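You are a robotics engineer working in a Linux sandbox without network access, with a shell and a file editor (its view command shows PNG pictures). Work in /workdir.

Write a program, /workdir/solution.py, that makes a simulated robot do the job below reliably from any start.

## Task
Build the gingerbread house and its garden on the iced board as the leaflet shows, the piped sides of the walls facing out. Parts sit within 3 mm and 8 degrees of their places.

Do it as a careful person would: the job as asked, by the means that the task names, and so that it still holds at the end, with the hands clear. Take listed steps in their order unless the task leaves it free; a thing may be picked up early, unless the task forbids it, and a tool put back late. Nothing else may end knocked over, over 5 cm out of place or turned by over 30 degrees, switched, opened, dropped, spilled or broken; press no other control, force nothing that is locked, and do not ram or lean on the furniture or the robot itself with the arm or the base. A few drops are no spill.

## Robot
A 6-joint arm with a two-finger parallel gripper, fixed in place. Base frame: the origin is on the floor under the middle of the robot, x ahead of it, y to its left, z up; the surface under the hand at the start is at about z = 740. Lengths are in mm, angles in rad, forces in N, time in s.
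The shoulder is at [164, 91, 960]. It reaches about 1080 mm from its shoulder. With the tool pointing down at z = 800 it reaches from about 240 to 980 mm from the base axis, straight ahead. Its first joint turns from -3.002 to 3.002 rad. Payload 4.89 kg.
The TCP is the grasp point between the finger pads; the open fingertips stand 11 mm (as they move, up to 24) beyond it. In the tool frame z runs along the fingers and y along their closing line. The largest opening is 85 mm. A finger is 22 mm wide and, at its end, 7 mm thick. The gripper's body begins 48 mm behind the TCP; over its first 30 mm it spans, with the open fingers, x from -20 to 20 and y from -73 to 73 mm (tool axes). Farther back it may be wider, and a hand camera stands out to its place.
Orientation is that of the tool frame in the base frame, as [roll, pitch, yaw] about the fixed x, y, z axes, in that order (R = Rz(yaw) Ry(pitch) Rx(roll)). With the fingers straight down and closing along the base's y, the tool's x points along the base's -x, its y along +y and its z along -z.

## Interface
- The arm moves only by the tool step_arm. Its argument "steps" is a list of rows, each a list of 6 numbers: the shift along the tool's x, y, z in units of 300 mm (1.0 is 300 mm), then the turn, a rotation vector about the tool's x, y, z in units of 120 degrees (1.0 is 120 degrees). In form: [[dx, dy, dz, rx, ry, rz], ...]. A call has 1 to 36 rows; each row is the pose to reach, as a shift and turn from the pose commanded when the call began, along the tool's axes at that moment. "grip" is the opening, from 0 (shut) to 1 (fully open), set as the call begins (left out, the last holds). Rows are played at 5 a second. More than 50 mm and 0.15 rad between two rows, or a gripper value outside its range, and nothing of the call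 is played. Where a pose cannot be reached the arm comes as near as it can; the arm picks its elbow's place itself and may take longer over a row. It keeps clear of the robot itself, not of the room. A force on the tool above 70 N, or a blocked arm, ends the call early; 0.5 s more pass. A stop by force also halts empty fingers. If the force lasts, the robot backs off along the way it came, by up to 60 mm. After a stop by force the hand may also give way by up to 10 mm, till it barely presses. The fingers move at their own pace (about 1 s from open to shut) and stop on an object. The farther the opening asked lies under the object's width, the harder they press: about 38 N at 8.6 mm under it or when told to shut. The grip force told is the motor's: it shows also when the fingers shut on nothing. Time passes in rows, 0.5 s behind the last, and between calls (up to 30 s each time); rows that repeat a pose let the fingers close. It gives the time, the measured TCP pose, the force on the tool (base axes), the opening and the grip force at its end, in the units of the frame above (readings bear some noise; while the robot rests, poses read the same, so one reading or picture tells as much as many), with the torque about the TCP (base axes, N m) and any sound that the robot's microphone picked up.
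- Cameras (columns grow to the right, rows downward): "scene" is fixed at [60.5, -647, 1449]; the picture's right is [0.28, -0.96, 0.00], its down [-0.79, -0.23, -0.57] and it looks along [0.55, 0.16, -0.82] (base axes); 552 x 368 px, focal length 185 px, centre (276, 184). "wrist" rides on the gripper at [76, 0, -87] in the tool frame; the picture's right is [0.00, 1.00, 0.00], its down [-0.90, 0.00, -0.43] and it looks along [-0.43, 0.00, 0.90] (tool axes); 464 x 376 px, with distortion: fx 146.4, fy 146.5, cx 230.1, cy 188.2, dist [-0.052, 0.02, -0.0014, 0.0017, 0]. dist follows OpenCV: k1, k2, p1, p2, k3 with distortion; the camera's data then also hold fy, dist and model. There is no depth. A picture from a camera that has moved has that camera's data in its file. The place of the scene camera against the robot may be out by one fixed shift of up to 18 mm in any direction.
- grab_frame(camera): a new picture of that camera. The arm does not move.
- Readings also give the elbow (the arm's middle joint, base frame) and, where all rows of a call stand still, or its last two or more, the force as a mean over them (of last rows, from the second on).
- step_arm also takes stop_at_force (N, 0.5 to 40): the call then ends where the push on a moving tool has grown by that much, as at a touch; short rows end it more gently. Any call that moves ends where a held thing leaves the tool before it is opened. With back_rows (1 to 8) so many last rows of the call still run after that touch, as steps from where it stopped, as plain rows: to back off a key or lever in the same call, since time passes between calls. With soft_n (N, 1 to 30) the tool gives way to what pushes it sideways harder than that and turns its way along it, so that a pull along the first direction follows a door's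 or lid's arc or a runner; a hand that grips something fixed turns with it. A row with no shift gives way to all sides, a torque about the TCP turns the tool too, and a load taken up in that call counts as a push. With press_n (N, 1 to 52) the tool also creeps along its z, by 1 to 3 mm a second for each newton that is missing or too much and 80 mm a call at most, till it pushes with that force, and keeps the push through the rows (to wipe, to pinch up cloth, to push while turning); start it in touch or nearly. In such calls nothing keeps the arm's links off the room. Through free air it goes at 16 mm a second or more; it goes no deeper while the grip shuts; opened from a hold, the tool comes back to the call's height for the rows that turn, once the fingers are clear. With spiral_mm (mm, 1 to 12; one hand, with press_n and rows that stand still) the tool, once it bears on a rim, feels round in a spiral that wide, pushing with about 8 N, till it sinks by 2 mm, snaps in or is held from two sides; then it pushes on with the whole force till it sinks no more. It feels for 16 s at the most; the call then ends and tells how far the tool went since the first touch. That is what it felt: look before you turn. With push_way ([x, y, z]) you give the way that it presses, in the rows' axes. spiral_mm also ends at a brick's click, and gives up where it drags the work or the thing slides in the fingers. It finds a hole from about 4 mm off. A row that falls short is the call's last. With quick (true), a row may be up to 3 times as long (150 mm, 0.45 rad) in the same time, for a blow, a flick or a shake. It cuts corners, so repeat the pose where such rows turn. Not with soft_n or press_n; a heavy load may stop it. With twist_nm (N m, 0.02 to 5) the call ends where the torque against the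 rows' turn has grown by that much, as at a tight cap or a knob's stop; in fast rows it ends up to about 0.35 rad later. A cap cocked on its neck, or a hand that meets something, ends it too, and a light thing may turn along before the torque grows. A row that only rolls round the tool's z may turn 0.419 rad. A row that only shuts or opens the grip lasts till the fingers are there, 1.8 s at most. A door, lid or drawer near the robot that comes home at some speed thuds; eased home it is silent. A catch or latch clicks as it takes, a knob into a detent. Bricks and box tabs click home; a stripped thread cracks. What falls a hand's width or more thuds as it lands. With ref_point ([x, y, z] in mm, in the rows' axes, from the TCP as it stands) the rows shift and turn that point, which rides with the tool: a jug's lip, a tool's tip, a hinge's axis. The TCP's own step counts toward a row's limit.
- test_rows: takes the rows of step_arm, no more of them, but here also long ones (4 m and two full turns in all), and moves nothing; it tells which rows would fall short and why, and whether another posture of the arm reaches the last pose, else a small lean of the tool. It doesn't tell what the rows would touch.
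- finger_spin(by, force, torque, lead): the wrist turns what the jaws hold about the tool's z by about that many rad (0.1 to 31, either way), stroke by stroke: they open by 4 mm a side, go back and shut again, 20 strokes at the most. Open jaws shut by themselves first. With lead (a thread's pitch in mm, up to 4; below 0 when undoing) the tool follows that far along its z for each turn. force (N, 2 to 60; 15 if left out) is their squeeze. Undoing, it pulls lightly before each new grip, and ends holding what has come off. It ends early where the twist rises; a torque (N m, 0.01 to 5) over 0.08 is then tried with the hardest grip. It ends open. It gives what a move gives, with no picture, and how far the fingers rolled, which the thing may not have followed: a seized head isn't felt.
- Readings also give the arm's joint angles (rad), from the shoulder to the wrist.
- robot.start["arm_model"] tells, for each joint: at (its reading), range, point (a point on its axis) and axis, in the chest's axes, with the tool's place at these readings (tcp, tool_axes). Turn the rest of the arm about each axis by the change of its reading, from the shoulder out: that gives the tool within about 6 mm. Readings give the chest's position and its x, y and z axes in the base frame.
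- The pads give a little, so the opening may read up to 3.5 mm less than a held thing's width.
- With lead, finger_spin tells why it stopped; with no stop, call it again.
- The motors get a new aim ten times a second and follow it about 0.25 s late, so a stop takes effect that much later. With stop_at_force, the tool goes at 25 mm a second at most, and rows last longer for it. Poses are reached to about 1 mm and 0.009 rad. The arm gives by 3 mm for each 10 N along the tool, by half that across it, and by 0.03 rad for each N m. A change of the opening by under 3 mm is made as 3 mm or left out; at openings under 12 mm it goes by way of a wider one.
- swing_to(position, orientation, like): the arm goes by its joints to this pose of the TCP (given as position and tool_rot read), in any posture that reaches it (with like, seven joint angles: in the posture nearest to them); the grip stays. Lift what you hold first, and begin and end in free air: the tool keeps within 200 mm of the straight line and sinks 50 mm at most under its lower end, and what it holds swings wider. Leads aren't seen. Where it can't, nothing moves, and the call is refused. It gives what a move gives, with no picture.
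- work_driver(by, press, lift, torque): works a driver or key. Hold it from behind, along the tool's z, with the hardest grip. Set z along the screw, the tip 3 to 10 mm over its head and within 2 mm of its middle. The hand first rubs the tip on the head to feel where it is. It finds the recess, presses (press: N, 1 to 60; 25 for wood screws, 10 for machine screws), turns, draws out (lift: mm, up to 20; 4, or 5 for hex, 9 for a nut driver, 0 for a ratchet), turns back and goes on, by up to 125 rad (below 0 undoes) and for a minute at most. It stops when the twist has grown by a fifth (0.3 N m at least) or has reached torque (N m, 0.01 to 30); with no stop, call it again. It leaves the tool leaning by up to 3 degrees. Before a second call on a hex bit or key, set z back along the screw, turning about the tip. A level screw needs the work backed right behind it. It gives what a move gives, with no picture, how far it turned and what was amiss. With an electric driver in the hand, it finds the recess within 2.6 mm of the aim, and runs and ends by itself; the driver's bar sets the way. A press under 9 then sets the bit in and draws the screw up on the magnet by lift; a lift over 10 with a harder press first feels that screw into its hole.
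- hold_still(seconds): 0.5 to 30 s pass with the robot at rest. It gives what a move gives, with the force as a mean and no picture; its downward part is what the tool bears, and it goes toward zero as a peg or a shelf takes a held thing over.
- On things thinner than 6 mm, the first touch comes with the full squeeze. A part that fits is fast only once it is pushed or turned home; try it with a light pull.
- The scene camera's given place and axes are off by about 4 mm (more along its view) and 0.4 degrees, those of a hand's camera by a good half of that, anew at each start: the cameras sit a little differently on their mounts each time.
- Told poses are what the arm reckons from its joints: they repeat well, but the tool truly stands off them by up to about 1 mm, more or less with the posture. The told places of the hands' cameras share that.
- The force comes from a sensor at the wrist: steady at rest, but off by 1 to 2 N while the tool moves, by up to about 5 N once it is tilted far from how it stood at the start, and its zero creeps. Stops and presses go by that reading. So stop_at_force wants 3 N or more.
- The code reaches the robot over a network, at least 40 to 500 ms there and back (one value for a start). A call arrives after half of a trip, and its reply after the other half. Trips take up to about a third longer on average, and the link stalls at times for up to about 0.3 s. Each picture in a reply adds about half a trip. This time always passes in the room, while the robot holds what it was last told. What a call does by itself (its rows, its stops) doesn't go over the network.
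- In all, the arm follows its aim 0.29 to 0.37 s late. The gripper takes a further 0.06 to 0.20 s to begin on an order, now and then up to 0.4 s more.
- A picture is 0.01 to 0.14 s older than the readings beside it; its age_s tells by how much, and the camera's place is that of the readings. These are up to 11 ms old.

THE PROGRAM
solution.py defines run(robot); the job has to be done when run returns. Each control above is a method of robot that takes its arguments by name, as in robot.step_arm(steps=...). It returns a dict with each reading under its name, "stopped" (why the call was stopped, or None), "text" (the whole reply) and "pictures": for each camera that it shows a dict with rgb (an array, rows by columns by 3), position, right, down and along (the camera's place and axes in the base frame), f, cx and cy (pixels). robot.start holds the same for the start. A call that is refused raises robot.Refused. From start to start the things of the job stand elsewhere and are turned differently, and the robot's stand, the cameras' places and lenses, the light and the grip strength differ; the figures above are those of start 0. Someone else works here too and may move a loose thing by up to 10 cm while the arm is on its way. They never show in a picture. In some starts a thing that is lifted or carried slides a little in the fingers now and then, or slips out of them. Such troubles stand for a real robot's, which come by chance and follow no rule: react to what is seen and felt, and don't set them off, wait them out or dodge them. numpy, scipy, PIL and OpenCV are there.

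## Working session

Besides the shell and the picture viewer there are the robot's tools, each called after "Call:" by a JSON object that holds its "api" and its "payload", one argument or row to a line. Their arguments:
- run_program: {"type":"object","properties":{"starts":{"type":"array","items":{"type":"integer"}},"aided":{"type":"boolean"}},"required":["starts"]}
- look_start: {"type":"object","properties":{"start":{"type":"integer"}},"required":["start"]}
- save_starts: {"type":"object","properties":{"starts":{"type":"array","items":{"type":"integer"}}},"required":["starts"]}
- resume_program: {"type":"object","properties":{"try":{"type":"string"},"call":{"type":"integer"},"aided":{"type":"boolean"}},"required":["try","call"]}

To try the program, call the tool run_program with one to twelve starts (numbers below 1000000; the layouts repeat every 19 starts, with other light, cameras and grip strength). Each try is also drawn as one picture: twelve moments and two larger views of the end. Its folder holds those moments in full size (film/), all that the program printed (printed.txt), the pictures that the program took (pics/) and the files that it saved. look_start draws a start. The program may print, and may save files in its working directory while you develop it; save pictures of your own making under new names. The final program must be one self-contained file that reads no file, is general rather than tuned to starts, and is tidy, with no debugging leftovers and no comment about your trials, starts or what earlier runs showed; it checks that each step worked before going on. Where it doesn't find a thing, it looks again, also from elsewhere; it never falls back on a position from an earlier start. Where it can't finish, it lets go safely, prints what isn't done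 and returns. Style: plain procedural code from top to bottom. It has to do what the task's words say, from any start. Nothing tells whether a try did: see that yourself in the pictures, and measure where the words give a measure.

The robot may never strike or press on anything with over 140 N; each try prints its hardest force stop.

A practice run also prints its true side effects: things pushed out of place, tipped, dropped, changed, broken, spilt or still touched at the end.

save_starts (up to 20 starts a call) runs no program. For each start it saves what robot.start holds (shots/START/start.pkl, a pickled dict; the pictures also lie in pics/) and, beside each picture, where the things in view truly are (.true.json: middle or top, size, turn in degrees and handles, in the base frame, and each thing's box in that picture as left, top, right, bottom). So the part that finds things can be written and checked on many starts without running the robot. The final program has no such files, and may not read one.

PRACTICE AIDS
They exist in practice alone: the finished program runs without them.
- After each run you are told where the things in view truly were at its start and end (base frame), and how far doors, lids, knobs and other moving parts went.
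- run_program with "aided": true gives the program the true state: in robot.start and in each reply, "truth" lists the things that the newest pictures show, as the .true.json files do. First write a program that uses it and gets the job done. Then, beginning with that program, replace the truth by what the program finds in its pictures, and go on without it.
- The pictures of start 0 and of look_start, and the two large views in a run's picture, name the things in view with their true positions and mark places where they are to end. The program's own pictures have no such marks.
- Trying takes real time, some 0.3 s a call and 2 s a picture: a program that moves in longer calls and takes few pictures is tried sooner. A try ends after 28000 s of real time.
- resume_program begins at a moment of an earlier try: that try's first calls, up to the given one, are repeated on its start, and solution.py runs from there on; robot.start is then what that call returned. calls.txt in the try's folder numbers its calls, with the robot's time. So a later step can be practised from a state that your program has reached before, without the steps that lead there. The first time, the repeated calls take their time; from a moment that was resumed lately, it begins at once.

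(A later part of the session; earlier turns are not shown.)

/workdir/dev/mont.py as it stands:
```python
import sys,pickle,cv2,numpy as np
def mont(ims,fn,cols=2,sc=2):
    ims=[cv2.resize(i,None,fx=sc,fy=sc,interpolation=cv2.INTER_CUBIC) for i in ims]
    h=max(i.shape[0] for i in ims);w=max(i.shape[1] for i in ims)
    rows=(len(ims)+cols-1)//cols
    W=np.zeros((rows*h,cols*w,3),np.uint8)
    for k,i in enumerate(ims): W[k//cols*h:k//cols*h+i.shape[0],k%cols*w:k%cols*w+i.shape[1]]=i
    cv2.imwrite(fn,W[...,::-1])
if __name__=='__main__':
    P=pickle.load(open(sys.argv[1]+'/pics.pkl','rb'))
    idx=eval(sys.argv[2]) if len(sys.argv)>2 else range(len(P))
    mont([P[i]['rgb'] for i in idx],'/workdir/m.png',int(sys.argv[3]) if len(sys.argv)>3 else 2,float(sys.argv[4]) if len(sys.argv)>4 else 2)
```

```bash
cd /workdir && cat dev/src/c_arm.py dev/src/d_find.py
```

```text
# ---------------------------------------------------------------- the arm

SHOULDER = np.array([60.0, 0.0, 960.0])
CAMERA_ON_HAND = np.array([76.0, 0.0, -87.0])
ARM = {}


class Failed(Exception):
    """A step could not be done."""


def wrist(position, z):
    """The tool's x at which the last joint ends, how far the arm is stretched, and the wrist's radius."""
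    centre = position - 242 * z - SHOULDER
    radius = np.hypot(centre[0], centre[1])
    side = heading(np.arctan2(centre[1], centre[0]) - np.arcsin(134 / max(radius, 135)) + np.pi / 2)
    out = unit(np.cross(z, side))
    return out, np.linalg.norm(centre - 134 * side - 100 * out), radius


def roll_of(pose):
    out = wrist(pose[:3, 3], pose[:3, 2])[0]
    return np.arctan2(np.cross(out, pose[:3, 2]) @ pose[:3, 0], out @ pose[:3, 0]) % (2 * np.pi)


def reachable(pose):
    _, stretch, radius = wrist(pose[:3, 3], pose[:3, 2])
    return stretch < 805 and radius > 260 and abs(roll_of(pose) - np.pi) < 166 * DEG and pose[2, 2] < -0.4


def between(start, end, step, count=None):
    """Rows from one pose to another: the TCP goes straight, and the last joint stays within its range."""
    rolls = roll_of(start), roll_of(end)

    def part_way(share):
        position = start[:3, 3] + (end[:3, 3] - start[:3, 3]) * share
        z = unit(start[:3, 2] + (end[:3, 2] - start[:3, 2]) * share)
        out, roll = wrist(position, z)[0], rolls[0] + (rolls[1] - rolls[0]) * share
        return pointing(position, z, np.cos(roll) * out + np.sin(roll) * np.cross(out, z))

    if not count:
        marks = [part_way(share) for share in np.linspace(0, 1, 9)]
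        turn = 8 * max(np.linalg.norm(difference(a, b)[3:]) for a, b in zip(marks, marks[1:]))
        count = max(1, int(np.ceil(max(np.linalg.norm(end[:3, 3] - start[:3, 3]) / step, turn / 0.138))))
    return [part_way((k + 1) / count) for k in range(count)]


def take_reading(reply, anew=False):
    """Notes the readings. With anew, the commanded pose is known to be the measured one."""
    ARM['pose'] = frame(reply['position'], Rotation.from_euler('xyz', reply['tool_rot']).as_matrix())
    ARM['force'], ARM['opening'] = np.array(reply['force'], float), reply['opening']
    if anew:
        ARM['aim'], ARM['doubt'] = ARM['pose'], np.diag([0.3, 0.3, 0.3, 0.002, 0.002, 0.002]) ** 2


def track_aim(aim, free):
    """Keeps the estimate of the commanded pose, from which all rows count, true to the readings in free air."""
    step = inv(ARM['aim']) @ aim
    back = step[:3, :3].T
    lever = np.block([[back, -back @ np.cross(np.eye(3), step[:3, 3])], [np.zeros((3, 3)), back]])
    doubt = lever @ ARM['doubt'] @ lever.T + np.diag([0.04, 0.04, 0.04, 1e-4, 1e-4, 1e-4]) ** 2
    if free:
        gain = doubt @ inv(doubt + np.diag([0.5, 0.5, 0.5, 0.004, 0.004, 0.004]) ** 2)
        aim, doubt = aim @ nudges(gain @ difference(aim, ARM['pose']))[0], doubt - gain @ doubt
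    ARM['aim'], ARM['doubt'] = aim, doubt


def play(robot, poses, free=False, **options):
    """Plays poses as rows. Tells whether all were played."""
    for first in range(0, len(poses), 36):
        batch = poses[first:first + 36]
        rows = [(difference(ARM['aim'], pose) / ([300] * 3 + [120 * DEG] * 3)).tolist() for pose in batch]
        reply = robot.step_arm(steps=rows, **options)
        take_reading(reply)
        miss = difference(batch[-1], ARM['pose'])
        if reply['stopped'] or np.linalg.norm(miss[:3]) > (4 if free else 12) or np.linalg.norm(miss[3:]) > 0.08:
            take_reading(reply, anew=True)
            return False
        track_aim(batch[-1], free and first + 36 >= len(poses))
    return True


def move(robot, *targets, step=45.0, rest=1, free=True, **options):
    poses = []
    for target in targets:
        poses += between(poses[-1] if poses else ARM['aim'], target, step)
    return play(robot, poses + poses[-1:] * rest, free, **options)


def set_fingers(robot, opening):
    play(robot, [ARM['aim']] * 3, grip=opening / 85)


def tip_length(opening):
    """How far the fingertips stand beyond the TCP."""
    return 24.5 - 57.15 * (1 - np.sqrt(1 - (opening / 114.3 - 0.1) ** 2))


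@lru_cache(maxsize=None)
def hand_points(opening):
    """Points on the skin of the fingers, the gripper, its camera and the wrist, in the tool's frame."""
    half, tip = opening / 2, tip_length(opening)
    sections = [(tip - back, 11, half, half + 7 + back * 0.12) for back in (0, 3, 6, 10, 14, 18, 23, 28, 33, 38)]
    sections += [(z, 20, 0, min(73, half + y))
                 for z, y in ((tip - 44, 24), (-28, 31), (-34, 36), (-41, 42), (-48, 48), (-55, 55), (-62, 62), (-70, 64), (-78, 66))]
    points = [(x, side * y, z) for z, width, near, far in sections for side in (-1, 1)
              for x in np.linspace(-width, width, 5) for y in np.linspace(near, far, 3 + int(far - near) // 10)]
    points += [heading(a) * r + Z * z for z, r in ((-80, 40), (-100, 42), (-125, 42), (-150, 45), (-190, 50), (-242, 65))
               for a in np.arange(18) * 20 * DEG]
    points += [CAMERA_ON_HAND + (x, y, z) for x in (-30, -18, -5, 6, 18) for y in (-22, -11, 0, 11, 22) for z in (-30, 8)]
    return np.array(points)


def corners_of(thing):
    return np.vstack([body['vertices'] for body in thing['solids']])


def skin_of(thing):
    return np.vstack([corners_of(thing), thing['edges'][:, :3]])


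def distance_from(bodies, points):
    """The least distance of these points from the bodies, negative inside, 25 at the most."""
    least = 25.0
    for body in bodies:
        near = ((points > body['vertices'].min(0) - least) & (points < body['vertices'].max(0) + least)).all(1)
        if near.any():
            least = min(least, body['distance'](points[near]).min())
        if least < 0:
            break
    return least


def clearance(points, ignore=None):
    """The least distance of these points from the table and from all things."""
    least = points[:, 2].min() - TABLE
    for thing in WORLD:
        if thing is not ignore and least > 0:
            least = min(least, distance_from(thing['solids'], carry(inv(thing['pose']), points)))
    return least


def map_cell(points):
    return np.clip(points[..., :2] / 4 + 350.5, 0, 699).astype(np.int32)


def skyline(ignore):
    """A map of how high things stand on the table, each widened by a margin."""
    heights = np.full((700, 700), TABLE + BOARD_TOP, np.float32)
    shapes = [carry(thing['pose'], corners_of(thing)) for thing in WORLD if thing is not ignore]
    for corners in sorted(shapes, key=lambda corners: corners[:, 2].max()):
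        cv2.fillConvexPoly(heights, cv2.convexHull(map_cell(corners)), max(corners[:, 2].max(), TABLE + BOARD_TOP))
    return cv2.dilate(heights, np.ones((7, 7), np.uint8)).T


def overhead(pose, height):
    """The pose lifted to that height, drawn in toward the robot where the arm is too short for it."""
    pose = raised(pose, max(0, height - pose[2, 3]))
    while wrist(pose[:3, 3], pose[:3, 2])[1] > 808:
        pose = at(*unit((SHOULDER - pose[:3, 3]) * (1, 1, 0)) * 4) @ pose
    return pose


def route(start, end, held, in_hand):
    """Rows that go up, across and down again, as high as the hand and what it holds need to pass over everything."""
    points = hand_points(round(ARM['opening']))
    if held:
        points = np.vstack([points, carry(in_hand, skin_of(held))])
    heights = skyline(held)
    rows = [start] + between(start, end, 40)
    fine = [start] + [pose for a, b in zip(rows, rows[1:]) for pose in between(a, b, 0, 4)]
    needs = []
    for pose in fine:
        places = carry(pose, points)
        needs.append(pose[2, 3] + (heights[tuple(map_cell(places).T)] + 12 - places[:, 2]).max())
    levels = np.array([max(*needs[max(0, 4 * k - 4):4 * k + 5], pose[2, 3]) for k, pose in enumerate(rows)])
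    levels = np.minimum(np.maximum.accumulate(levels), np.maximum.accumulate(levels[::-1])[::-1])
    stops = [overhead(pose, level) for pose, level in zip(rows, levels)]
    poses = [start]
    for k, stop in enumerate(stops + [end]):
        if np.linalg.norm(difference(poses[-1], stop) * (1, 1, 1, 100, 100, 100)) > 0.5:
            poses += between(poses[-1], stop, 48) + [stop] * (k == 0 or k == len(stops) - 1)
    return poses[1:]


def travel(robot, target, held=None, in_hand=None, rest=1, **options):
    """Goes to a pose in free air, over everything on the way."""
    poses = route(ARM['aim'], target, held, in_hand)
    while poses and np.allclose(poses[-1], target, atol=1e-6):
        poses.pop()
    return play(robot, poses + [target] * (1 + rest), True, **options)


def snap(robot):
    return make_view(robot.grab_frame(camera='wrist')['pictures']['wrist'])


def viewpoint(eye, azimuth):
    """A pose that has the camera at eye, looking down, on that side of the tool or as near to it as can be reached."""
    outward = unit((eye - SHOULDER) * (1, 1, 0))
    for pull in range(0, 500, 30):
        for lean in (0, 0.2):
            for change in (0, 180, 25, -25, 155, -155, 55, -55, 90, -90):
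                pose = pointing((0, 0, 0), outward * lean - Z, heading(azimuth + change * DEG))
                pose[:3, 3] = eye - outward * pull * np.sign((eye - SHOULDER) @ outward - 550) - pose[:3, :3] @ CAMERA_ON_HAND
                while reachable(pose):
                    if clearance(carry(pose, hand_points(round(ARM['opening'])))) > 12:
                        return pose
                    pose = raised(pose, 10)
    raise Failed('a place to look from is out of reach')


def look(robot, eye, azimuth, **options):
    target = viewpoint(eye, azimuth)
    if not travel(robot, target, rest=2, **options) and not travel(robot, target, rest=2, **options):
        raise Failed('the arm is blocked')
    return snap(robot)


def yaw_of(pose):
    return np.arctan2(pose[1, 0], pose[0, 0])


def bearing(point):
    return np.arctan2(point[1] - SHOULDER[1], point[0] - SHOULDER[0])


# ---------------------------------------------------------------- finding things

FLAT = np.array([1, 1, 1e-4, 1e-6, 1e-6, 0.01])
FREE = np.array([1, 1, 1, 0.05, 0.05, 0.05])

# For each loose part: the colour that shows it, that patch's area, and the ways it can lie.
LOOSE = {
    'roof': (RED, (80, 900), [at(z=-14) @ turned(axis, 15 * DEG) for axis in (0 * X, X, -X, Y, -Y)]),
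    'lollipop': (PINK, (80, 900), [np.eye(4)]),
    'chimney': (BROWN, (40, 1800), [np.eye(4), turned(X, np.pi), turned(X, np.pi / 2), turned(Y, np.pi / 2)]),
}


def flat_poses(centre, radius, step, yaws):
    span = np.arange(-radius, radius + 1, step)
    x, y, yaw = (a.ravel() for a in np.meshgrid(span, span, yaws))
    return nudges(np.c_[centre[0] + x, centre[1] + y, TABLE + 0 * x, 0 * x, 0 * x, yaw][np.hypot(x, y) <= radius])


def bases():
    return [thing for thing in WORLD if thing['name'] == 'board' or thing['name'] in RACK_SLOTS]


def base_edges(base):
    edges = edges_with_riders(base)
    return np.vstack([edges, SLOT_EDGES]) if base['name'] == 'board' else edges


def fitting_edges(base):
    return SLOT_EDGES if base['name'] == 'board' else edges_with_riders(base)


def search_base(base, views, centre, radius):
    """Looks for the board or a rack around a point. Tells whether it is there."""
    poses = flat_poses(centre, radius, 14, np.arange(45) * 8 * DEG)
    for other in bases():
        if other is not base:
            poses = poses[np.linalg.norm(poses[:, :2, 3] - other['pose'][:2, 3], axis=1) > 230]
    edges = base_edges(base)
    pose = search(edges, views, poses, FLAT * 7, 14)[0]
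    turns = np.array([pose @ at(yaw=k * np.pi / 2) for k in range(4)])
    pose, score = max((search(edges, views, turn @ nudges(RANDOM.normal(size=(300, 6)) * FLAT * 4), FLAT * 3, 4, 8)
                       for turn in turns), key=lambda result: result[1])
    put(base, pose)
    return score > 0.12 and refine(base, views, FLAT * 5, fitting_edges(base)) > 0.25


def look_over(robot, spot):
    """A wide view of the table around a spot, from high up on the robot's side."""
    return look(robot, np.r_[spot[:2], TABLE + 400] - 90 * heading(bearing(spot)), bearing(spot) + np.pi)


def find_board(robot):
    """Finds the board, and learns from it the camera's true mount and the colour of white."""
    board = new_thing('board', at())
    scene = make_view(robot.start['pictures']['scene'])
    guess = search(board['solids'][0]['edges'], [scene], flat_poses(SHOULDER, 900, 30, np.arange(12) * 15 * DEG),
                   FLAT * 14, 25, 60)[0]
    ahead = bearing(ARM['pose'][:3, 3])
    for spot in [guess[:3, 3]] + [SHOULDER + 620 * heading(ahead + turn * DEG) for turn in (0, -35, 35, -70, 70)]:
        overview = look_over(robot, spot)
        if search_base(board, [overview], spot, 260):
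            break
    else:
        raise Failed('the board was not found')
    icing = project(overview, carry(board['pose'], RANDOM.uniform((-130, -100, BOARD_TOP), (130, 100, BOARD_TOP), (500, 3))))
    white = np.median(overview['rgb'][index(overview, icing)], 0)
    EYE['white'] = white / white[0]
    overview['maps'] = colour_maps(overview['rgb'])
    centre, views = board['pose'][:3, 3], []
    for turn, height in ((150, 190), (90, 260), (30, 190), (300, 190), (240, 260), (195, 190)):
        azimuth = bearing(centre) + (turn - 10) * DEG
        views.append(look(robot, centre + Z * height + 20 * heading(azimuth), azimuth))
    if refine(board, views, FLAT * 10, SLOT_EDGES, (5, 4, 3, 2, 1.5, 1.5), calibrate=True) < 0.4:
        raise Failed('the slots of the board cannot be made out')
    return board, [overview] + views


def rack_views(robot, rack):
    return [look(robot, carry(rack['pose'], (x, y, 260)), yaw_of(rack['pose'])) for x, y in ((110, -70), (-30, -20))]


def find_rack(robot, name, board, views):
    rack = new_thing(name, at(z=TABLE))
    for part, (x, y) in RACK_SLOTS[name].items():
        new_thing(part, at(x, y, TABLE + RACK_TOP - SLOT_DEPTH), rack)
    centre = board['pose'][:3, 3]
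    wide = views[:1]
    for turn in (None, -30, 30, 0):
        if turn is not None:
            wide = [look_over(robot, SHOULDER + 640 * heading(bearing(centre) + turn * DEG))]
        if search_base(rack, wide, centre, 520):
            near = rack_views(robot, rack)
            if refine(rack, near, FLAT * 5, fitting_edges(rack)) > 0.3:
                views += near
                return rack
    forget(rack)
    raise Failed(f'the {name} was not found')


def patches(view, colour, areas):
    """Middles of the patches of a colour that no known thing accounts for."""
    painted = render(view, WORLD)[1]
    known = cv2.dilate((painted == colour).astype(np.uint8), np.ones((5, 5), np.uint8)) > 0
    mask = ((view['maps'][colour] > 0.5) & view['open'] & ~known).astype(np.uint8)
    _, _, stats, middles = cv2.connectedComponentsWithStats(cv2.morphologyEx(mask, cv2.MORPH_CLOSE, np.ones((3, 3), np.uint8)))
    found = []
    for stat, middle in zip(stats[1:], middles[1:]):
        point = at_height(view, middle, TABLE + 18)
        area = stat[4] * (carry(inv(camera(view)), point)[2] / view['lens'][0, 0]) ** 2
        around = index(view, project(view, [point + 35 * heading(k * np.pi / 8) for k in range(16)]))
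        on_paper = ((view['maps'][GREY][around] > 0.5) & (painted[around] < 0)).mean() > 0.55
        near = min(np.linalg.norm(point - base['pose'][:3, 3]) for base in bases()) < 420
        if areas[0] < area < areas[1] and near and not on_paper:
            found.append((middle, point))
    return found


def best_views(views, point, count):
    """The nearest views in which a point is not hidden."""
    usable = []
    for view in views:
        seen = carry(inv(camera(view)), point)
        place = index(view, pixels(view, seen))
        if 'depth' not in view:
            view['depth'] = render(view, [thing for thing in WORLD if thing['base']])[0]
        if seen[2] > 30 and view['open'][place] and view['depth'][place] > seen[2] - 25:
            usable.append((np.linalg.norm(seen), view))
    return [view for _, view in sorted(usable, key=lambda pair: pair[0])[:count]]


def support_height(point):
    """Height of the table, rack or board under a point."""
    for base in bases():
        top = base['solids'][0]['vertices'].max(0)
        if (abs(carry(inv(base['pose']), point)[:2]) < top[:2]).all():
            return TABLE + top[2]
    return TABLE


def resting_poses(name, point, attitudes):
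    """Poses around a point in which a part rests on what is under it."""
    corners = np.vstack([body['vertices'] for body in SHAPES[name]])
    attitudes = np.array([raised(attitude, -carry(attitude, corners)[:, 2].min()) for attitude in attitudes])
    turns = np.array([at(yaw=yaw * DEG) @ attitudes for yaw in range(0, 360, 12)]).reshape(-1, 4, 4)
    spots = flat_poses(point, 20, 4, [0])
    spots[:, 2, 3] = [support_height(spot) for spot in spots[:, :3, 3]]
    return (spots[:, None] @ turns).reshape(-1, 4, 4)


def sightings(name, views, least_views=1):
    """Poses at which a loose part seems to lie, the likeliest first."""
    colour, areas, attitudes = LOOSE[name]
    edges = np.vstack([body['edges'] for body in SHAPES[name][:1 if name == 'lollipop' else 2]])
    yaws = np.arange(1 if name == 'lollipop' else 24) * 15 * DEG
    seeds = sorted(((np.linalg.norm(point - camera(view)[:3, 3]), middle, point, view)
                    for view in views for middle, point in patches(view, colour, areas)), key=lambda seed: seed[0])
    tried, found = [], []
    for _, middle, point, view in seeds:
        witnesses = best_views(views, point, 4)
        if len(witnesses) < least_views or any(np.linalg.norm(point - other) < 18 for other in tried):
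            continue
        tried.append(point)
        if colour == BROWN:
            poses, tipping = resting_poses(name, point, attitudes), 0.2
        else:
            poses, tipping = np.array([at(*at_height(view, middle, TABLE + height), yaw) @ attitude
                                       for height in range(9, 55, 5) for yaw in yaws for attitude in attitudes]), 1
        pose, score = search(edges, witnesses, poses, FREE * (2, 2, 2, tipping, tipping, 2 * tipping), 4, 24)
        found.append((pose, score * len(witnesses) / (len(witnesses) + 0.3)))
    poses = [pose for pose, score in sorted(found, key=lambda result: -result[1]) if score > 0.12]
    return [pose for k, pose in enumerate(poses) if all(np.linalg.norm(pose[:3, 3] - other[:3, 3]) > 18 for other in poses[:k])]


def settle(thing):
    """Squares up a part that lies nearly flat on the table, a rack or the board."""
    pose = thing['pose'].copy()
    k = abs(pose[2, :3]).argmax()
    axis = pose[:3, k] * np.sign(pose[2, k])
    if axis[2] > np.cos((9 if thing['name'] == 'chimney' else 4) * DEG):
        pose[:3, :3] = turned(np.cross(axis, Z), 1)[:3, :3] @ pose[:3, :3]
        gap = carry(pose, corners_of(thing))[:, 2].min() - support_height(pose[:3, 3])
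        if abs(gap) < 3:
            thing['pose'] = raised(pose, -gap)
            return True
    return False


def fit_lollipop(lollipop, views):
    """Fits the ball, then the stick: in a hole if there is one under it, else wherever it shows."""
    ball, stick = (body['edges'] for body in lollipop['solids'])
    share = refine(lollipop, views, FREE * (4, 4, 4, 1e-4, 1e-4, 1e-4), ball)
    centre = lollipop['pose'][:3, 3]
    for base in bases():
        for hole in HOLES[base['name']]:
            foot = carry(base['pose'], hole)
            if np.linalg.norm(centre - foot - 41 * Z) < 7:
                lollipop['pose'] = pointing(centre, centre - foot, X)
                return share
    poses = np.array([at(*centre, yaw * DEG) @ turned(X, tilt * DEG) for yaw in range(0, 360, 5) for tilt in range(55, 175, 4)])
    poses = poses[[tip[2] > support_height(tip) - 1.5 for tip in centre - 41 * poses[:, :3, 2]]]
    lollipop['pose'] = search(stick, views, poses, FREE * (0.1, 0.1, 0.1, 1, 1, 0), 2, 12)[0]
    return min(share, refine(lollipop, views, FREE * (1, 1, 1, 1, 1, 1e-4)))


def fit_loose(thing, views):
    """Fits a loose part whose pose is roughly known. Gives the share of its outline that was found."""
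    if thing['name'] == 'lollipop':
        return fit_lollipop(thing, views)
    results = []
    for start in [thing['pose'] @ at(yaw=k * np.pi / 2) for k in range(2 if thing['name'] == 'chimney' else 1)]:
        thing['pose'] = start
        share = refine(thing, views, FREE * 4, reaches=(4, 3, 2, 1.5, 1.5))
        if settle(thing):
            level = abs(thing['pose'][2, :3])
            share = refine(thing, views, np.r_[2 - 1.999 * level, 1e-5 + 0.05 * level], reaches=(2, 1.5, 1))
        results.append((share, thing['pose']))
    share, thing['pose'] = max(results, key=lambda result: result[0])
    return share


def close_views(robot, point):
    rack = min(bases(), key=lambda base: np.linalg.norm(base['pose'][:3, 3] - point) + 1000 * (base['name'] == 'board'))
    along = rack['pose'][:3, 0]
    return [look(robot, np.r_[point[:2], TABLE + 175] + side * 45 * along - 20 * rack['pose'][:3, 1], yaw_of(rack['pose']) - np.pi / 2)
            for side in (1, -1)]


def examine(robot, name, point):
    """Takes a close look for a loose part near a point, and enters it into the world if it is there."""
    views = close_views(robot, point)
    for pose in sightings(name, views, 2)[:3]:
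        thing = new_thing(name, pose)
        if np.linalg.norm(pose[:3, 3] - point) < 60 and fit_loose(thing, views) > 0.45:
            return thing
        forget(thing)
    return None


def find_loose(robot, name, count, views):
    """Up to count loose parts of a kind: sighted in the views and confirmed from close by."""
    found = []
    for pose in sightings(name, views)[:count + 3]:
        if len(found) < count and all(np.linalg.norm(pose[:3, 3] - other['pose'][:3, 3]) > 18 for other in found):
            found += filter(None, [examine(robot, name, pose[:3, 3])])
    return found
```

```bash
cd /workdir && cat dev/src/e_plan.py dev/src/f_do.py dev/src/g_run.py dev/off.py dev/tr.py
```

```text
# ---------------------------------------------------------------- choosing a hold

# How far the fingertips reach down over a standing plate.
REACH_OVER = {'wall': 30, 'window gable': 34, 'doorway gable': 34, 'door': 24, 'ridge': 13.5, 'forked tree': 30,
              'pointed tree': 17.5, 'man': 30, 'snowman': 28, 'fence': 22}


def hold(closing, lean, point, depth=0.0, aside=0.0, width=6):
    """The tool's pose for fingers that close along an azimuth, lean about it, and have a point on their pads.

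    The point lies depth behind the fingertips and aside of their middle.
    """
    return at(*point, closing) @ turned(X, lean) @ pointing((0, 0, 0), -Z, Y) @ at(-aside, 0, depth - tip_length(width))


def holds(thing):
    """The ways to take a thing as it stands: cost, the tool's pose, and the width between the fingers."""
    name, pose = thing['name'], thing['pose']
    if name in PLATES:
        tips = (0, 0, corners_of(thing)[:, 2].max() - REACH_OVER[name])
        return [(abs(lean) / 8 + abs(aside) / 5, pose @ hold(closing * DEG, lean * DEG, tips, 0, aside), 6)
                for closing in (90, 270) for lean in (0, 10, -10, 20, -20) for aside in (0, 6, -6)]
    if name == 'roof':
        return [(abs(x) / 20, pose @ hold(closing * DEG, 0, (x, 0, 1.3), 0, 0, 66), 66)
                for closing in (90, 270) for x in (0, 12, -12, 24, -24, 40, -40)]
    if name == 'chimney':
        level = [k for k in range(2) if abs(pose[2, k]) < 0.5]
        leans = (0, 20, -20, 35, -35, 45, -45, 55, -55)
        middle = carry(pose, (0, 0, 2 if len(level) == 2 else 4))
        return [(abs(lean) / 20 + k, hold(np.arctan2(*pose[1::-1, k] * side), lean * DEG, middle, 6 * (len(level) < 2) * (abs(lean) < 30)),
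                 (22, 20)[k]) for k in level for side in (1, -1) for lean in leans]
    across = np.arctan2(pose[0, 2], -pose[1, 2])
    if pose[2, 2] > 0.9:
        return [(abs(lean) / 10, hold(closing * DEG, lean * DEG, pose[:3, 3], 12), 18) for closing in range(0, 360, 30) for lean in (0, 20, -20)]
    return [(abs(lean) / 20 + 6 * abs(np.sin(turn * DEG)) + abs(aside) / 6 + (7 - depth) / 3,
             hold(across + turn * DEG, lean * DEG, pose[:3, 3], depth, aside), 18)
            for turn in range(0, 360, 20) for lean in (0, 15, -15, 30, -30, 40, -40, 50, -50)
            for depth, aside in ((7, 0), (5, 5.5), (5, -5.5), (4, 7), (4, -7))]


def opening_for(width):
    return width + 9


def room_for_hand(tool, width, thing, pose):
    """How much room the open hand has at the thing and on its way in; 0 if the arm cannot get there."""
    if not all(reachable(p) for p in (tool, raised(tool, 25), tool @ at(z=-30))):
        return 0.0
    hand = hand_points(opening_for(width))
    points = np.vstack([carry(tool @ at(z=-back), hand) for back in (0, 12, 28)] + [carry(tool, hand_points(width))])
    room = clearance(points, thing)
    if thing['name'] == 'lollipop':
        room = min(room, distance_from(thing['solids'][1:], carry(inv(pose), points)))
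    return room


def strays(tool):
    """Tells whether a leaning hand would stand out beyond the known things, on the side away from the robot."""
    back = (tool[:3, 3] - 242 * tool[:3, 2]) * (1, 1, 0)
    farther = np.linalg.norm((back - SHOULDER)[:2]) > np.linalg.norm((tool[:3, 3] - SHOULDER)[:2]) - 60
    return tool[2, 2] > -0.95 and farther and min(np.linalg.norm((back - base['pose'][:3, 3])[:2]) for base in bases()) > 290


def strain(tool, room):
    """A cost for leaning the tool and for leaving it little room."""
    return (np.arccos(min(1, -tool[2, 2])) / (30 * DEG)) ** 2 + 4 / min(room, 8) + 3 * (abs(roll_of(tool) - np.pi) > 150 * DEG)


def choose_hold(thing, goals):
    """The best hold with which a thing can be both taken and set down at one of the goals, or None."""
    options = []
    for cost, tool, width in holds(thing):
        grip = inv(tool) @ thing['pose']
        for goal in goals:
            there = goal @ inv(grip)
            if there[2, 2] < -np.cos(58 * DEG):
                effort = cost + abs(roll_of(tool) - roll_of(there)) / 10
                options.append((effort + strain(tool, 8) + strain(there, 8), effort, tool, width, goal, there))
    best, rooms = None, {}
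    for least, cost, tool, width, goal, there in sorted(options, key=lambda option: option[0]):
        if best and least >= best['cost']:
            break
        if id(tool) not in rooms:
            rooms[id(tool)] = 0.0 if strays(tool) else room_for_hand(tool, width, thing, thing['pose'])
        if rooms[id(tool)] < 0.8 or strays(there):
            continue
        room = room_for_hand(there, width, thing, goal)
        cost += strain(tool, rooms[id(tool)]) + strain(there, max(room, 0.1))
        if room >= 0.8 and (not best or cost < best['cost']):
            best = {'cost': cost, 'tool': tool, 'width': width, 'goal': goal}
    return best


def parking_places(thing):
    """Poses on the free part of a rack in which a loose part can be laid down to be taken anew."""
    attitudes = {'roof': [np.eye(4)], 'lollipop': [turned(X, 80 * DEG)],
                 'chimney': [np.eye(4), turned(X, np.pi / 2), turned(X, -np.pi / 2), turned(Y, np.pi / 2), turned(Y, -np.pi / 2)]}
    spots = [carry(rack['pose'], (x, -90, RACK_TOP)) for rack in bases() if rack['name'] in RACK_SLOTS for x in (-45, 0, 45)]
    ring = np.array([heading(k * np.pi / 6) * r + 22 * Z for k in range(12) for r in (15, 35, 55)])
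    spot = max(spots, key=lambda s: min(clearance(s + ring, thing), 20) - np.linalg.norm(s - thing['pose'][:3, 3]) / 100)
    return [at(*spot - Z * carry(attitude, corners_of(thing))[:, 2].min(), yaw * DEG) @ attitude
            for attitude in attitudes[thing['name']] for yaw in range(0, 360, 30)]


def choose_detour(thing, goals):
    """A hold that lays the thing down on a rack in such a way that it can be taken to a goal from there."""
    pose, useful = thing['pose'], []
    places = parking_places(thing)
    for place in places:
        thing['pose'] = place
        onward = choose_hold(thing, goals)
        if onward:
            useful.append((onward['cost'], place))
    thing['pose'] = pose
    least = min([cost for cost, _ in useful], default=0)
    for choice in ([place for cost, place in useful if cost < least + 1.5], [place for _, place in useful], places):
        plan = choose_hold(thing, choice)
        if plan:
            return plan
    return None


# ---------------------------------------------------------------- taking and placing

IN_SLOT = np.array([1.5, 0.6, 0.1, 0.04, 0.002, 0.01])


def plate_view(robot, plate):
    """A picture of a standing plate from above, a little from its piped side."""
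    top = corners_of(plate)[:, 2].max()
    eye = carry(plate['pose'], (0, -50, max(top + 125, 190)))
    return look(robot, eye, yaw_of(plate['pose']) - np.pi / 2)


def locate(robot, thing):
    """Looks at a part again just before it is taken. Tells whether it is still there."""
    if thing['name'] not in PLATES:
        views = close_views(robot, thing['pose'][:3, 3])
        return fit_loose(thing, views) > 0.45
    views = [plate_view(robot, thing)]
    base = thing['base']
    if refine(base, views, FLAT * 2, fitting_edges(base)) < 0.3:
        return False
    return refine(thing, views, IN_SLOT) > 0.2


def take(robot, thing, plan):
    """Grips a thing and lifts it free. Gives its pose in the tool's frame, or None if it was missed."""
    tool, width = plan['tool'], plan['width']
    travel(robot, tool @ at(z=-40), grip=opening_for(width) / 85)
    if move(robot, tool, step=10, stop_at_force=8):
        set_fingers(robot, 0)
        print('gripview', snap(robot)['n'])
        print('gripped', thing['name'], ARM['opening'], difference(tool, ARM['pose']), ARM['force'])
        if width - 4.5 < ARM['opening'] < width + 1.5:
            grip = inv(tool @ nudges(difference(tool, ARM['pose']) * (1, 0, 1, 0, 1, 0))[0]) @ thing['pose']
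            thing['base'] = None
            move(robot, raised(tool, 16), step=8, rest=0, free=False)
            return grip
        set_fingers(robot, opening_for(width))
    move(robot, ARM['aim'] @ at(z=-40))
    return None


def lower(robot, tool, height, unloaded, step=3.5):
    """Goes down to a height over the goal. Tells whether nothing stood in the way."""
    move(robot, raised(tool, height), step=step, rest=2, free=False)
    print('  lower', height, difference(raised(tool, height), ARM['pose']), ARM['force'] - unloaded)
    return (ARM['force'] - unloaded)[2] < 3.0


def feel_in(robot):
    """Feels round under a light push until the held part sinks into its slot."""
    down = (ARM['aim'][:3, :3].T @ -Z).tolist()
    take_reading(robot.step_arm(steps=[[0] * 6] * 5, press_n=6, spiral_mm=4, push_way=down), anew=True)
    print('  spiral', ARM['pose'][:3, 3], ARM['force'])


def seat(robot, tool, foot, gates):
    """Lowers a held part to its goal. Gates are the heights over it at which the part must find into a slot."""
    unloaded = ARM['force']
    for gate in gates:
        lower(robot, tool, gate + 1.5, unloaded, 8)
        if not lower(robot, tool, gate - 4, unloaded):
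            feel_in(robot)
            if ARM['pose'][2, 3] > tool[2, 3] + gate - 3:
                return False
            tool = at(*(carry(ARM['pose'], foot) - carry(tool, foot))[:2]) @ tool
    lower(robot, tool, -0.8, unloaded)
    return ARM['pose'][2, 3] < tool[2, 3] + 1.5


def let_go(robot, width):
    set_fingers(robot, opening_for(width))
    move(robot, ARM['aim'] @ at(z=-40), step=15, rest=0, free=False)


def deliver(robot, thing, plan, board, gates):
    grip = take(robot, thing, plan)
    if grip is None:
        return False
    goal = inv(board['pose']) @ plan['goal']
    hover = max(gates, default=10) + 12
    if ARM['opening'] < 1 or not travel(robot, raised(plan['goal'] @ inv(grip), hover), thing, grip, rest=2):
        print('DROP', thing['name'], ARM['opening'], ARM['pose'][:3, 3], carry(ARM['pose'], grip[:3, 3]), 'from', thing['pose'][:3, 3], 'to', plan['goal'][:3, 3])
        spot = ARM['pose'][:3, 3]
        forget(thing)
        print('dropviews', [look(robot, np.r_[spot[:2], TABLE + 260] + 50 * heading(bearing(spot) + a), bearing(spot) + a, grip=1)['n'] for a in (np.pi, np.pi / 2)])
        return None
    thing['pose'] = ARM['pose'] @ grip
    view = snap(robot)
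    print('held', thing['name'], view['n'], ARM['opening'], grip.round(4).tolist())
    refine(board, [view], FLAT * 0.5, SLOT_EDGES)
    foot = carry(grip, (0, 0, corners_of(thing)[:, 2].min()))
    seated = seat(robot, board['pose'] @ goal @ inv(grip), foot, gates)
    print('SEATED' if seated else 'NOT SEATED', thing['name'])
    let_go(robot, plan['width'])
    thing['pose'] = board['pose'] @ goal
    return True


def in_place(robot, thing, board):
    goal = thing['pose']
    thing['base'] = board
    if thing['name'] in PLATES:
        views = [plate_view(robot, thing)]
    else:
        views = [look(robot, goal[:3, 3] + 150 * Z + 60 * unit((goal[:3, 3] - carry(board['pose'], (1, 50, 0))) * (1, 1, 0)), yaw_of(board['pose']))]
    refine(board, views, FLAT * 0.5, SLOT_EDGES)
    return refine(thing, views, IN_SLOT if thing['name'] in PLATES else FREE * (1.5, 1.5, 1.5, 0.5, 0.5, 0.5)) > 0.35


# ---------------------------------------------------------------- the job

def roof_place(side):
    return at(29.9 * side, 50, 88.4) @ turned(Y, 40 * DEG * side) @ at(yaw=np.pi / 2)


# The leaflet's steps: the part, its place on the board, the heights over that place at which it
# has to find into a slot, and into how many equal turns about its own z a full turn divides.
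LEAFLET = [
    ('wall', at(38, 50, 10, 90 * DEG), [10], 1),
    ('wall', at(-38, 50, 10, -90 * DEG), [10], 1),
    ('window gable', at(0, 90, 20, 180 * DEG), [56, 28], 1),
    ('doorway gable', at(0, 10, 20), [56, 28], 1),
    ('door', at(19, -14, 10, 90 * DEG), [10], 2),
    ('roof', roof_place(1), [], 2),
    ('roof', roof_place(-1), [], 2),
    ('ridge', at(0, 50, 92.5, 90 * DEG), [17.5, 7], 2),
    ('chimney', at(0, 50, 132), [15, 10], 2),
    ('forked tree', at(110, 60, 10), [10], 2),
    ('forked tree', at(-110, 60, 10), [10], 2),
    ('pointed tree', at(110, 60, 20, 90 * DEG), [60, 30], 2),
    ('pointed tree', at(-110, 60, 20, 90 * DEG), [60, 30], 2),
    ('snowman', at(112, -30, 10), [10], 2),
    ('man', at(62, -45, 10), [10], 2),
    ('man', at(-75, -45, 10), [10], 2),
    ('lollipop', at(26, -100, 51), [10], 18),
    ('lollipop', at(-26, -100, 51), [10], 18),
    ('fence', at(95, -100, 10), [10], 2),
    ('fence', at(-95, -100, 10), [10], 2),
]


def run(robot):
    take_reading(robot.start, anew=True)
    board, views = find_board(robot)
    for name in RACK_SLOTS:
        find_rack(robot, name, board, views)
    for name, count in (('roof', 2), ('lollipop', 2), ('chimney', 1)):
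        find_loose(robot, name, count, views)
    bad = []
    for name, place, gates, turns in LEAFLET:
        spare = [thing for thing in WORLD if thing['name'] == name and thing['base'] is not board]
        print('=====', name)
        if not spare:
            bad.append((name, 'none'))
            continue
        thing = min(spare, key=lambda t: np.linalg.norm(t['pose'][:3, 3] - carry(board['pose'], place[:3, 3])))
        for attempt in range(3):
            if not locate(robot, thing):
                bad.append((name, 'lost'))
                break
            goals = [board['pose'] @ place @ at(yaw=2 * np.pi * k / turns) for k in range(turns)]
            plan = choose_hold(thing, goals)
            print('plan', plan and (round(plan['cost'], 1), _p(plan['tool']), _p(plan['goal'] @ inv(thing['pose']) @ plan['tool'])))
            if plan:
                result = deliver(robot, thing, plan, board, gates)
                if result is None:
                    bad.append((name, 'DROP'))
                    break
                if result:
                    if not in_place(robot, thing, board):
                        bad.append((name, 'unseen'))
                    break
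            elif name not in PLATES and (plan := choose_detour(thing, goals)):
                print('detour', _p(plan['tool']), _p(plan['goal']))
                if deliver(robot, thing, plan, board, []) is None:
                    bad.append((name, 'DROP'))
                    break
        else:
            bad.append((name, 'tries'))
    look_over(robot, board['pose'][:3, 3])
    print(' ' * 160); print(' '.join(n.split()[0][:4] + ':' + w[:4] for n, w in bad))
import glob,pickle,sys,os,json,time
sys.path.insert(0,'/workdir/dev')
from mont import mont
exec(''.join(open(f).read() for f in sorted(glob.glob('/workdir/dev/src/[a-z]_*.py'))))
np.set_printoptions(precision=2,suppress=True,linewidth=170)
def P(T):
    z=T[:3,2];return '(%.1f,%.1f,%.1f yaw %.1f tilt %.1f)'%(*T[:3,3],np.degrees(yaw_of(T)),np.degrees(np.arccos(np.clip(z[2],-1,1))))
def load(run):
    global L
    L=pickle.load(open(glob.glob(f'/workdir/runs/{run}*/log.pkl')[0],'rb'));EYE.update(L['eye']);setworld(L['world']);return L
def setworld(w):
    WORLD[:]=[]
    for n,p in w: new_thing(n,p)
    for t in WORLD:
        for b in bases():
            q=carry(inv(b['pose']),t['pose'][:3,3])
            if t['name'] in PLATES and abs(q[0])<150 and abs(q[1])<140 and q[2]<25: t['base']=b
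def pics(): return [i+1 for i,c in enumerate(L['calls']) if c[2].get('pictures')]
def pic(n):
    p=dict(list(L['calls'][n-1][2]['pictures'].values())[0]);p['rgb']=cv2.imdecode(p['rgb'],1);return p
def V(n):
    v=make_view(pic(n));v['n']=n;return v
def named(n): return [t for t in WORLD if t['name']==n]
def draw(v,things=None,sc=2,around=None,size=120,gain=1.0):
    im=cv2.resize(np.clip(v['rgb']*gain,0,255).astype(np.uint8),None,fx=sc,fy=sc,interpolation=cv2.INTER_CUBIC)
    D=render(v,WORLD)[0]
    for t in (WORLD if things is None else things):
        e=np.vstack([t['edges'],SLOT_EDGES]) if t['name']=='board' else t['edges']
        u,n,l,d=(a[0] for a in outline(e,v,t['pose'][None]))
        k=(l>0)&(D[index(v,u+2*n)]>d-6)
        for q in (u[k]+.5)*sc-.5:
            if abs(q).max()<1e4: cv2.circle(im,tuple(np.round(q*16).astype(int)),8 if sc<4 else 14,(0,255,255),-1,cv2.LINE_AA,4)
    if around is not None:
        c=(project(v,np.array(around,float))+.5)*sc;im=cv2.getRectSubPix(im,(int(size*sc),int(size*sc)),tuple(map(float,np.round(c)+.5)))
    cv2.putText(im,str(v.get('n','')),(3,14),0,.5,(255,255,0),1)
    return im
def show(ims,cols=2,fn='m.png'): mont(ims,'/workdir/'+fn,cols,1)
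def classes(v):
    col=np.array([[140,70,20],[255,0,0],[255,100,200],[0,200,0],[0,100,255],[150,150,150]])
    return np.clip(np.einsum('khw,kc->hwc',v['maps'][:6],col),0,255).astype(np.uint8)
def orth(v,T,z,w,h,res=.5,grid=10):
    x,y=np.meshgrid(np.arange(-w/2,w/2,res)+res/2,np.arange(h/2,-h/2,-res)-res/2)
    m=project(v,carry(T,np.stack([x,y,x*0+z],-1))).astype(np.float32)
    im=np.clip(cv2.remap(v['rgb'],m,None,cv2.INTER_CUBIC),0,255).astype(np.uint8)
    if grid:
        for gx in np.arange(-w/2,w/2,grid):
            for gy in np.arange(-h/2,h/2,grid):
                i,j=int(round((h/2-gy)/res)),int(round((gx+w/2)/res));im[i-1:i+1,j-1:j+1]=(255,255,0) if gx%50==0 or gy%50==0 else (0,255,255)
    return im
import json,sys
def truth(s):
    T={}
    for c in ('scene','wrist'):
        for t in json.load(open(f'/workdir/shots/{s%19}/pics/000_{c}.true.json'))['things']: T[t['name'],tuple(t['centre'])]=t
    return list(T.values())
```

View /workdir/start0/pics/000_scene.png

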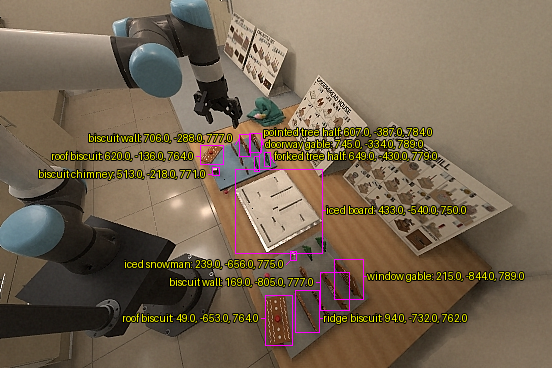

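```bash
cd /workdir && ls runs | tr '\n' ' ' && ls runs/019_start190 && sed -n 1,60p runs/019_start190/log.txt | cut -c1-170 && tail -n 30 runs/019_start190/printed.txt | cut -c1-400
```

```text
002_start1 003_start0 004_start0 005_start18 006_start12 006_start18 006_start8 007_start18 008_start18 009_start18 010_start18 011_start18 012_start18 013_start1 014_start3 014_start6 014_start7 014_start8 015_start13 015_start15 015_start3 015_start7 015_start8 015_start9 016_start12 016_start8 017_start8 018_start18 019_start190 019_start191 019_start192 019_start193 019_start194 019_start195 019_start196 019_start197 019_start199 019_start200 019_start201 019_start203 020_start197 calls.txt
film
film.png
log.pkl
log.txt
pics
printed.txt
solution.py
   fit board [2] share 0.95 d [ 0.7  0.3 -0.  -0.  -0.   0.1] (434.6,-540.5,740.0 yaw -135.0 tilt 0.0)
   fit board [4, 6, 8, 11, 13, 15] share 0.99 d [-0.4 -0.9 -0.   0.   0.  -0.2] (434.2,-539.5,740.0 yaw -135.2 tilt 0.0)
   fit grey rack [2] share 0.48 d [-2.8 -0.4 -0.   0.   0.  -0. ] (170.1,-726.7,740.0 yaw -134.9 tilt 0.0)
   fit grey rack [17, 19] share 0.68 d [ 1.7  0.6  0.   0.  -0.   0.2] (169.3,-728.3,740.0 yaw -134.7 tilt 0.0)
   fit blue rack [2] share 0.41 d [-0.9  3.3  0.  -0.  -0.   0.1] (634.8,-285.3,740.0 yaw -135.3 tilt 0.0)
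   fit blue rack [21, 23] share 0.62 d [ 6.1 -1.7  0.   0.   0.   0. ] (629.3,-288.4,740.0 yaw -135.3 tilt 0.0)
   fit roof [25, 27] share 0.61 d [-0.2  0.   1.3  1.1  0.3  0.1] (49.6,-653.8,754.0 yaw -156.1 tilt 0.3)
   fit roof [25, 27] share 0.61 d [-0.1 -0.   0.  -0.   0.  -0. ] (49.6,-653.8,754.0 yaw -156.2 tilt 0.0)
   fit roof [29, 31] share 0.67 d [-0.1  0.   1.2 -3.4 -0.2 -0. ] (621.1,-136.4,754.0 yaw -4.4 tilt 0.8)
   fit roof [29, 31] share 0.67 d [ 0.2  0.  -0.   0.  -0.   0.1] (621.3,-136.4,754.0 yaw -4.3 tilt 0.0)
   fit lollipop [33, 35] share 0.84 d [-0.1 -0.1 -0.2 -0.  -0.  -0. ] (431.3,-305.1,750.1 yaw 9.2 tilt 3.4)
   fit lollipop [33, 35] share 0.86 d [ 0.   0.  -0.3  1.6  1.2 -0. ] (431.3,-305.0,750.2 yaw -108.6 tilt 79.6)
   fit lollipop [37, 39] share 0.86 d [ 0.2 -0.2 -0.8  0.   0.   0. ] (150.5,-590.2,785.4 yaw -10.1 tilt 6.1)
   fit chimney [41, 43] share 0.69 d [-0.9 -1.1 -0.2 -1.5  0.4  0.7] (514.2,-217.5,771.2 yaw -62.3 tilt 0.2)
   fit chimney [41, 43] share 0.68 d [-0.  -0.  -0.   0.   0.   0.1] (514.2,-217.4,771.5 yaw -62.1 tilt 0.0)
   fit chimney [41, 43] share 0.44 d [ 0.6  1.3  1.   0.5  2.4 -0. ] (515.5,-216.3,772.4 yaw 27.0 tilt 1.1)
   fit chimney [41, 43] share 0.36 d [-0.1  0.2  0.  -0.   0.   0.2] (515.4,-216.2,771.5 yaw 27.2 tilt 0.0)
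===== wall
   fit grey rack [45] share 0.72 d [-0.2 -0.4  0.   0.  -0.  -0. ] (169.2,-727.8,740.0 yaw -134.7 tilt 0.0)
   fit wall [45] share 0.72 d [ 0.3  0.  -0.  -0.2  0.  -0.1] (169.3,-805.8,744.0 yaw -134.8 tilt 0.2)
plan (np.float64(1.1), '(169.4,-805.9,804.4 yaw 45.2 tilt 179.8)', '(442.5,-601.8,810.4 yaw 134.8 tilt 180.0)')
gripview 49
gripped wall 4.8 [0.14 0.08 0.33 0.   0.   0.  ] [ 0.2 -0.5  0.3]
held wall 52 4.5 [[-1.0, -0.0, 0.0009, -0.1926], [0.0, 1.0, -0.0, -0.0], [-0.0009, 0.0, -1.0, 60.1029], [0.0, 0.0, 0.0, 1.0]]
   fit board [52] share 0.97 d [-0.  0.  0.  0.  0.  0.] (434.3,-539.5,740.0 yaw -135.1 tilt 0.0)
  lower 11.5 [-0.08 -0.22 -0.3   0.    0.   -0.  ] [-0.1  0.6 -0.3]
  lower 6 [ 0.06 -0.22  0.    0.    0.   -0.  ] [-0.2  0.4  0.4]
  lower -0.8 [-0.23 -0.36 -0.8   0.   -0.   -0.  ] [ 0.1 -0.3  1.2]
SEATED wall
   fit board [59] share 0.88 d [ 0.1 -0.1  0.  -0.   0.  -0.1] (434.1,-539.6,740.0 yaw -135.2 tilt 0.0)
   fit wall [59] share 0.73 d [ 0.4  0.5 -0.   0.5 -0.  -0.1] (443.0,-601.8,750.0 yaw -45.3 tilt 0.5)
===== wall
   fit blue rack [61] share 0.73 d [-0.1 -0.2 -0.   0.   0.  -0.1] (629.2,-288.2,740.0 yaw -135.3 tilt 0.0)
   fit wall [61] share 0.67 d [ 0.1 -0.   0.  -0.   0.   0. ] (706.9,-288.6,744.0 yaw -135.3 tilt 0.0)
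plan (np.float64(1.1), '(706.9,-288.6,804.4 yaw -135.3 tilt 180.0)', '(496.3,-548.3,810.4 yaw 134.8 tilt 180.0)')
gripview 65
gripped wall 4.8 [ 0.06 -0.16 -0.26  0.01  0.   -0.  ] [0.3 0.  0.5]
held wall 68 4.8 [[1.0, -0.0, 0.0, -0.0572], [-0.0, -1.0, 0.0, 0.0], [0.0, -0.0, -1.0, 60.6906], [0.0, 0.0, 0.0, 1.0]]
   fit board [68] share 0.97 d [-0.4 -0.3 -0.   0.   0.   0.1] (434.2,-539.1,740.0 yaw -135.1 tilt 0.0)
  lower 11.5 [-0.33 -0.28 -0.81  0.   -0.    0.  ] [0.  0.1 0.5]
  lower 6 [-0.26 -0.21 -0.71  0.   -0.    0.  ] [ 0.1 -0.5  1.2]
  lower -0.8 [-0.4  -0.35 -0.91  0.   -0.    0.  ] [-0.1  0.   2.2]
SEATED wall
   fit board [75] share 0.91 d [-0.   0.  -0.   0.  -0.  -0.1] (434.2,-539.1,740.0 yaw -135.2 tilt 0.0)
   fit wall [75] share 0.81 d [ 0.4  0.4 -0.   0.4  0.  -0.3] (495.9,-547.8,750.0 yaw 134.5 tilt 0.4)
===== window gable
   fit grey rack [77] share 0.70 d [-0.3 -0.   0.   0.  -0.   0.1] (169.3,-727.6,740.0 yaw -134.7 tilt 0.0)
   fit window gable [77] share 0.67 d [ 0.6  0.   0.  -0.1  0.  -0.1] (215.5,-844.5,744.0 yaw -134.8 tilt 0.1)
plan (np.float64(1.3), '(215.6,-844.7,824.4 yaw 45.2 tilt 179.9)', '(497.7,-603.0,840.4 yaw -135.2 tilt 180.0)')
gripview 81
gripped window gable 4.0 [ 0.09  0.28  0.13 -0.    0.    0.  ] [ 0.  -0.2  0. ]
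held window gable 84 4.0 [[-1.0, 0.0, 0.0028, -0.3147], [0.0, 1.0, 0.0, 0.0], [-0.0028, 0.0, -1.0, 80.3014], [0.0, 0.0, 0.0, 1.0]]
   fit board [84] share 0.91 d [ 0.4  0.4  0.  -0.   0.   0. ] (434.2,-539.7,740.0 yaw -135.2 tilt 0.0)
  lower 57.5 [-0.61 -0.08  0.3   0.    0.    0.  ] [-0.6  0.2  0. ]
  lower 52 [-0.61 -0.22  0.    0.    0.    0.  ] [-0.5  0.4 -0.2]
  lower 29.5 [-0.25 -0.44 -0.1   0.    0.    0.  ] [-0.1  0.7  0.2]
  lower 24 [-0.54 -0.72 -0.3   0.    0.    0.  ] [-0.5  0.4  0.3]
  lower -0.8 [-0.25 -0.3  -0.6   0.    0.    0.  ] [-0.7  0.4  2.6]
SEATED window gable
   fit board [94] share 0.90 d [-0.6  0.1  0.  -0.  -0.   0. ] (434.7,-539.3,740.0 yaw -135.1 tilt 0.0)
roof:lost roof:lost snow:unse
calls 380 real 945 cpu 44
```

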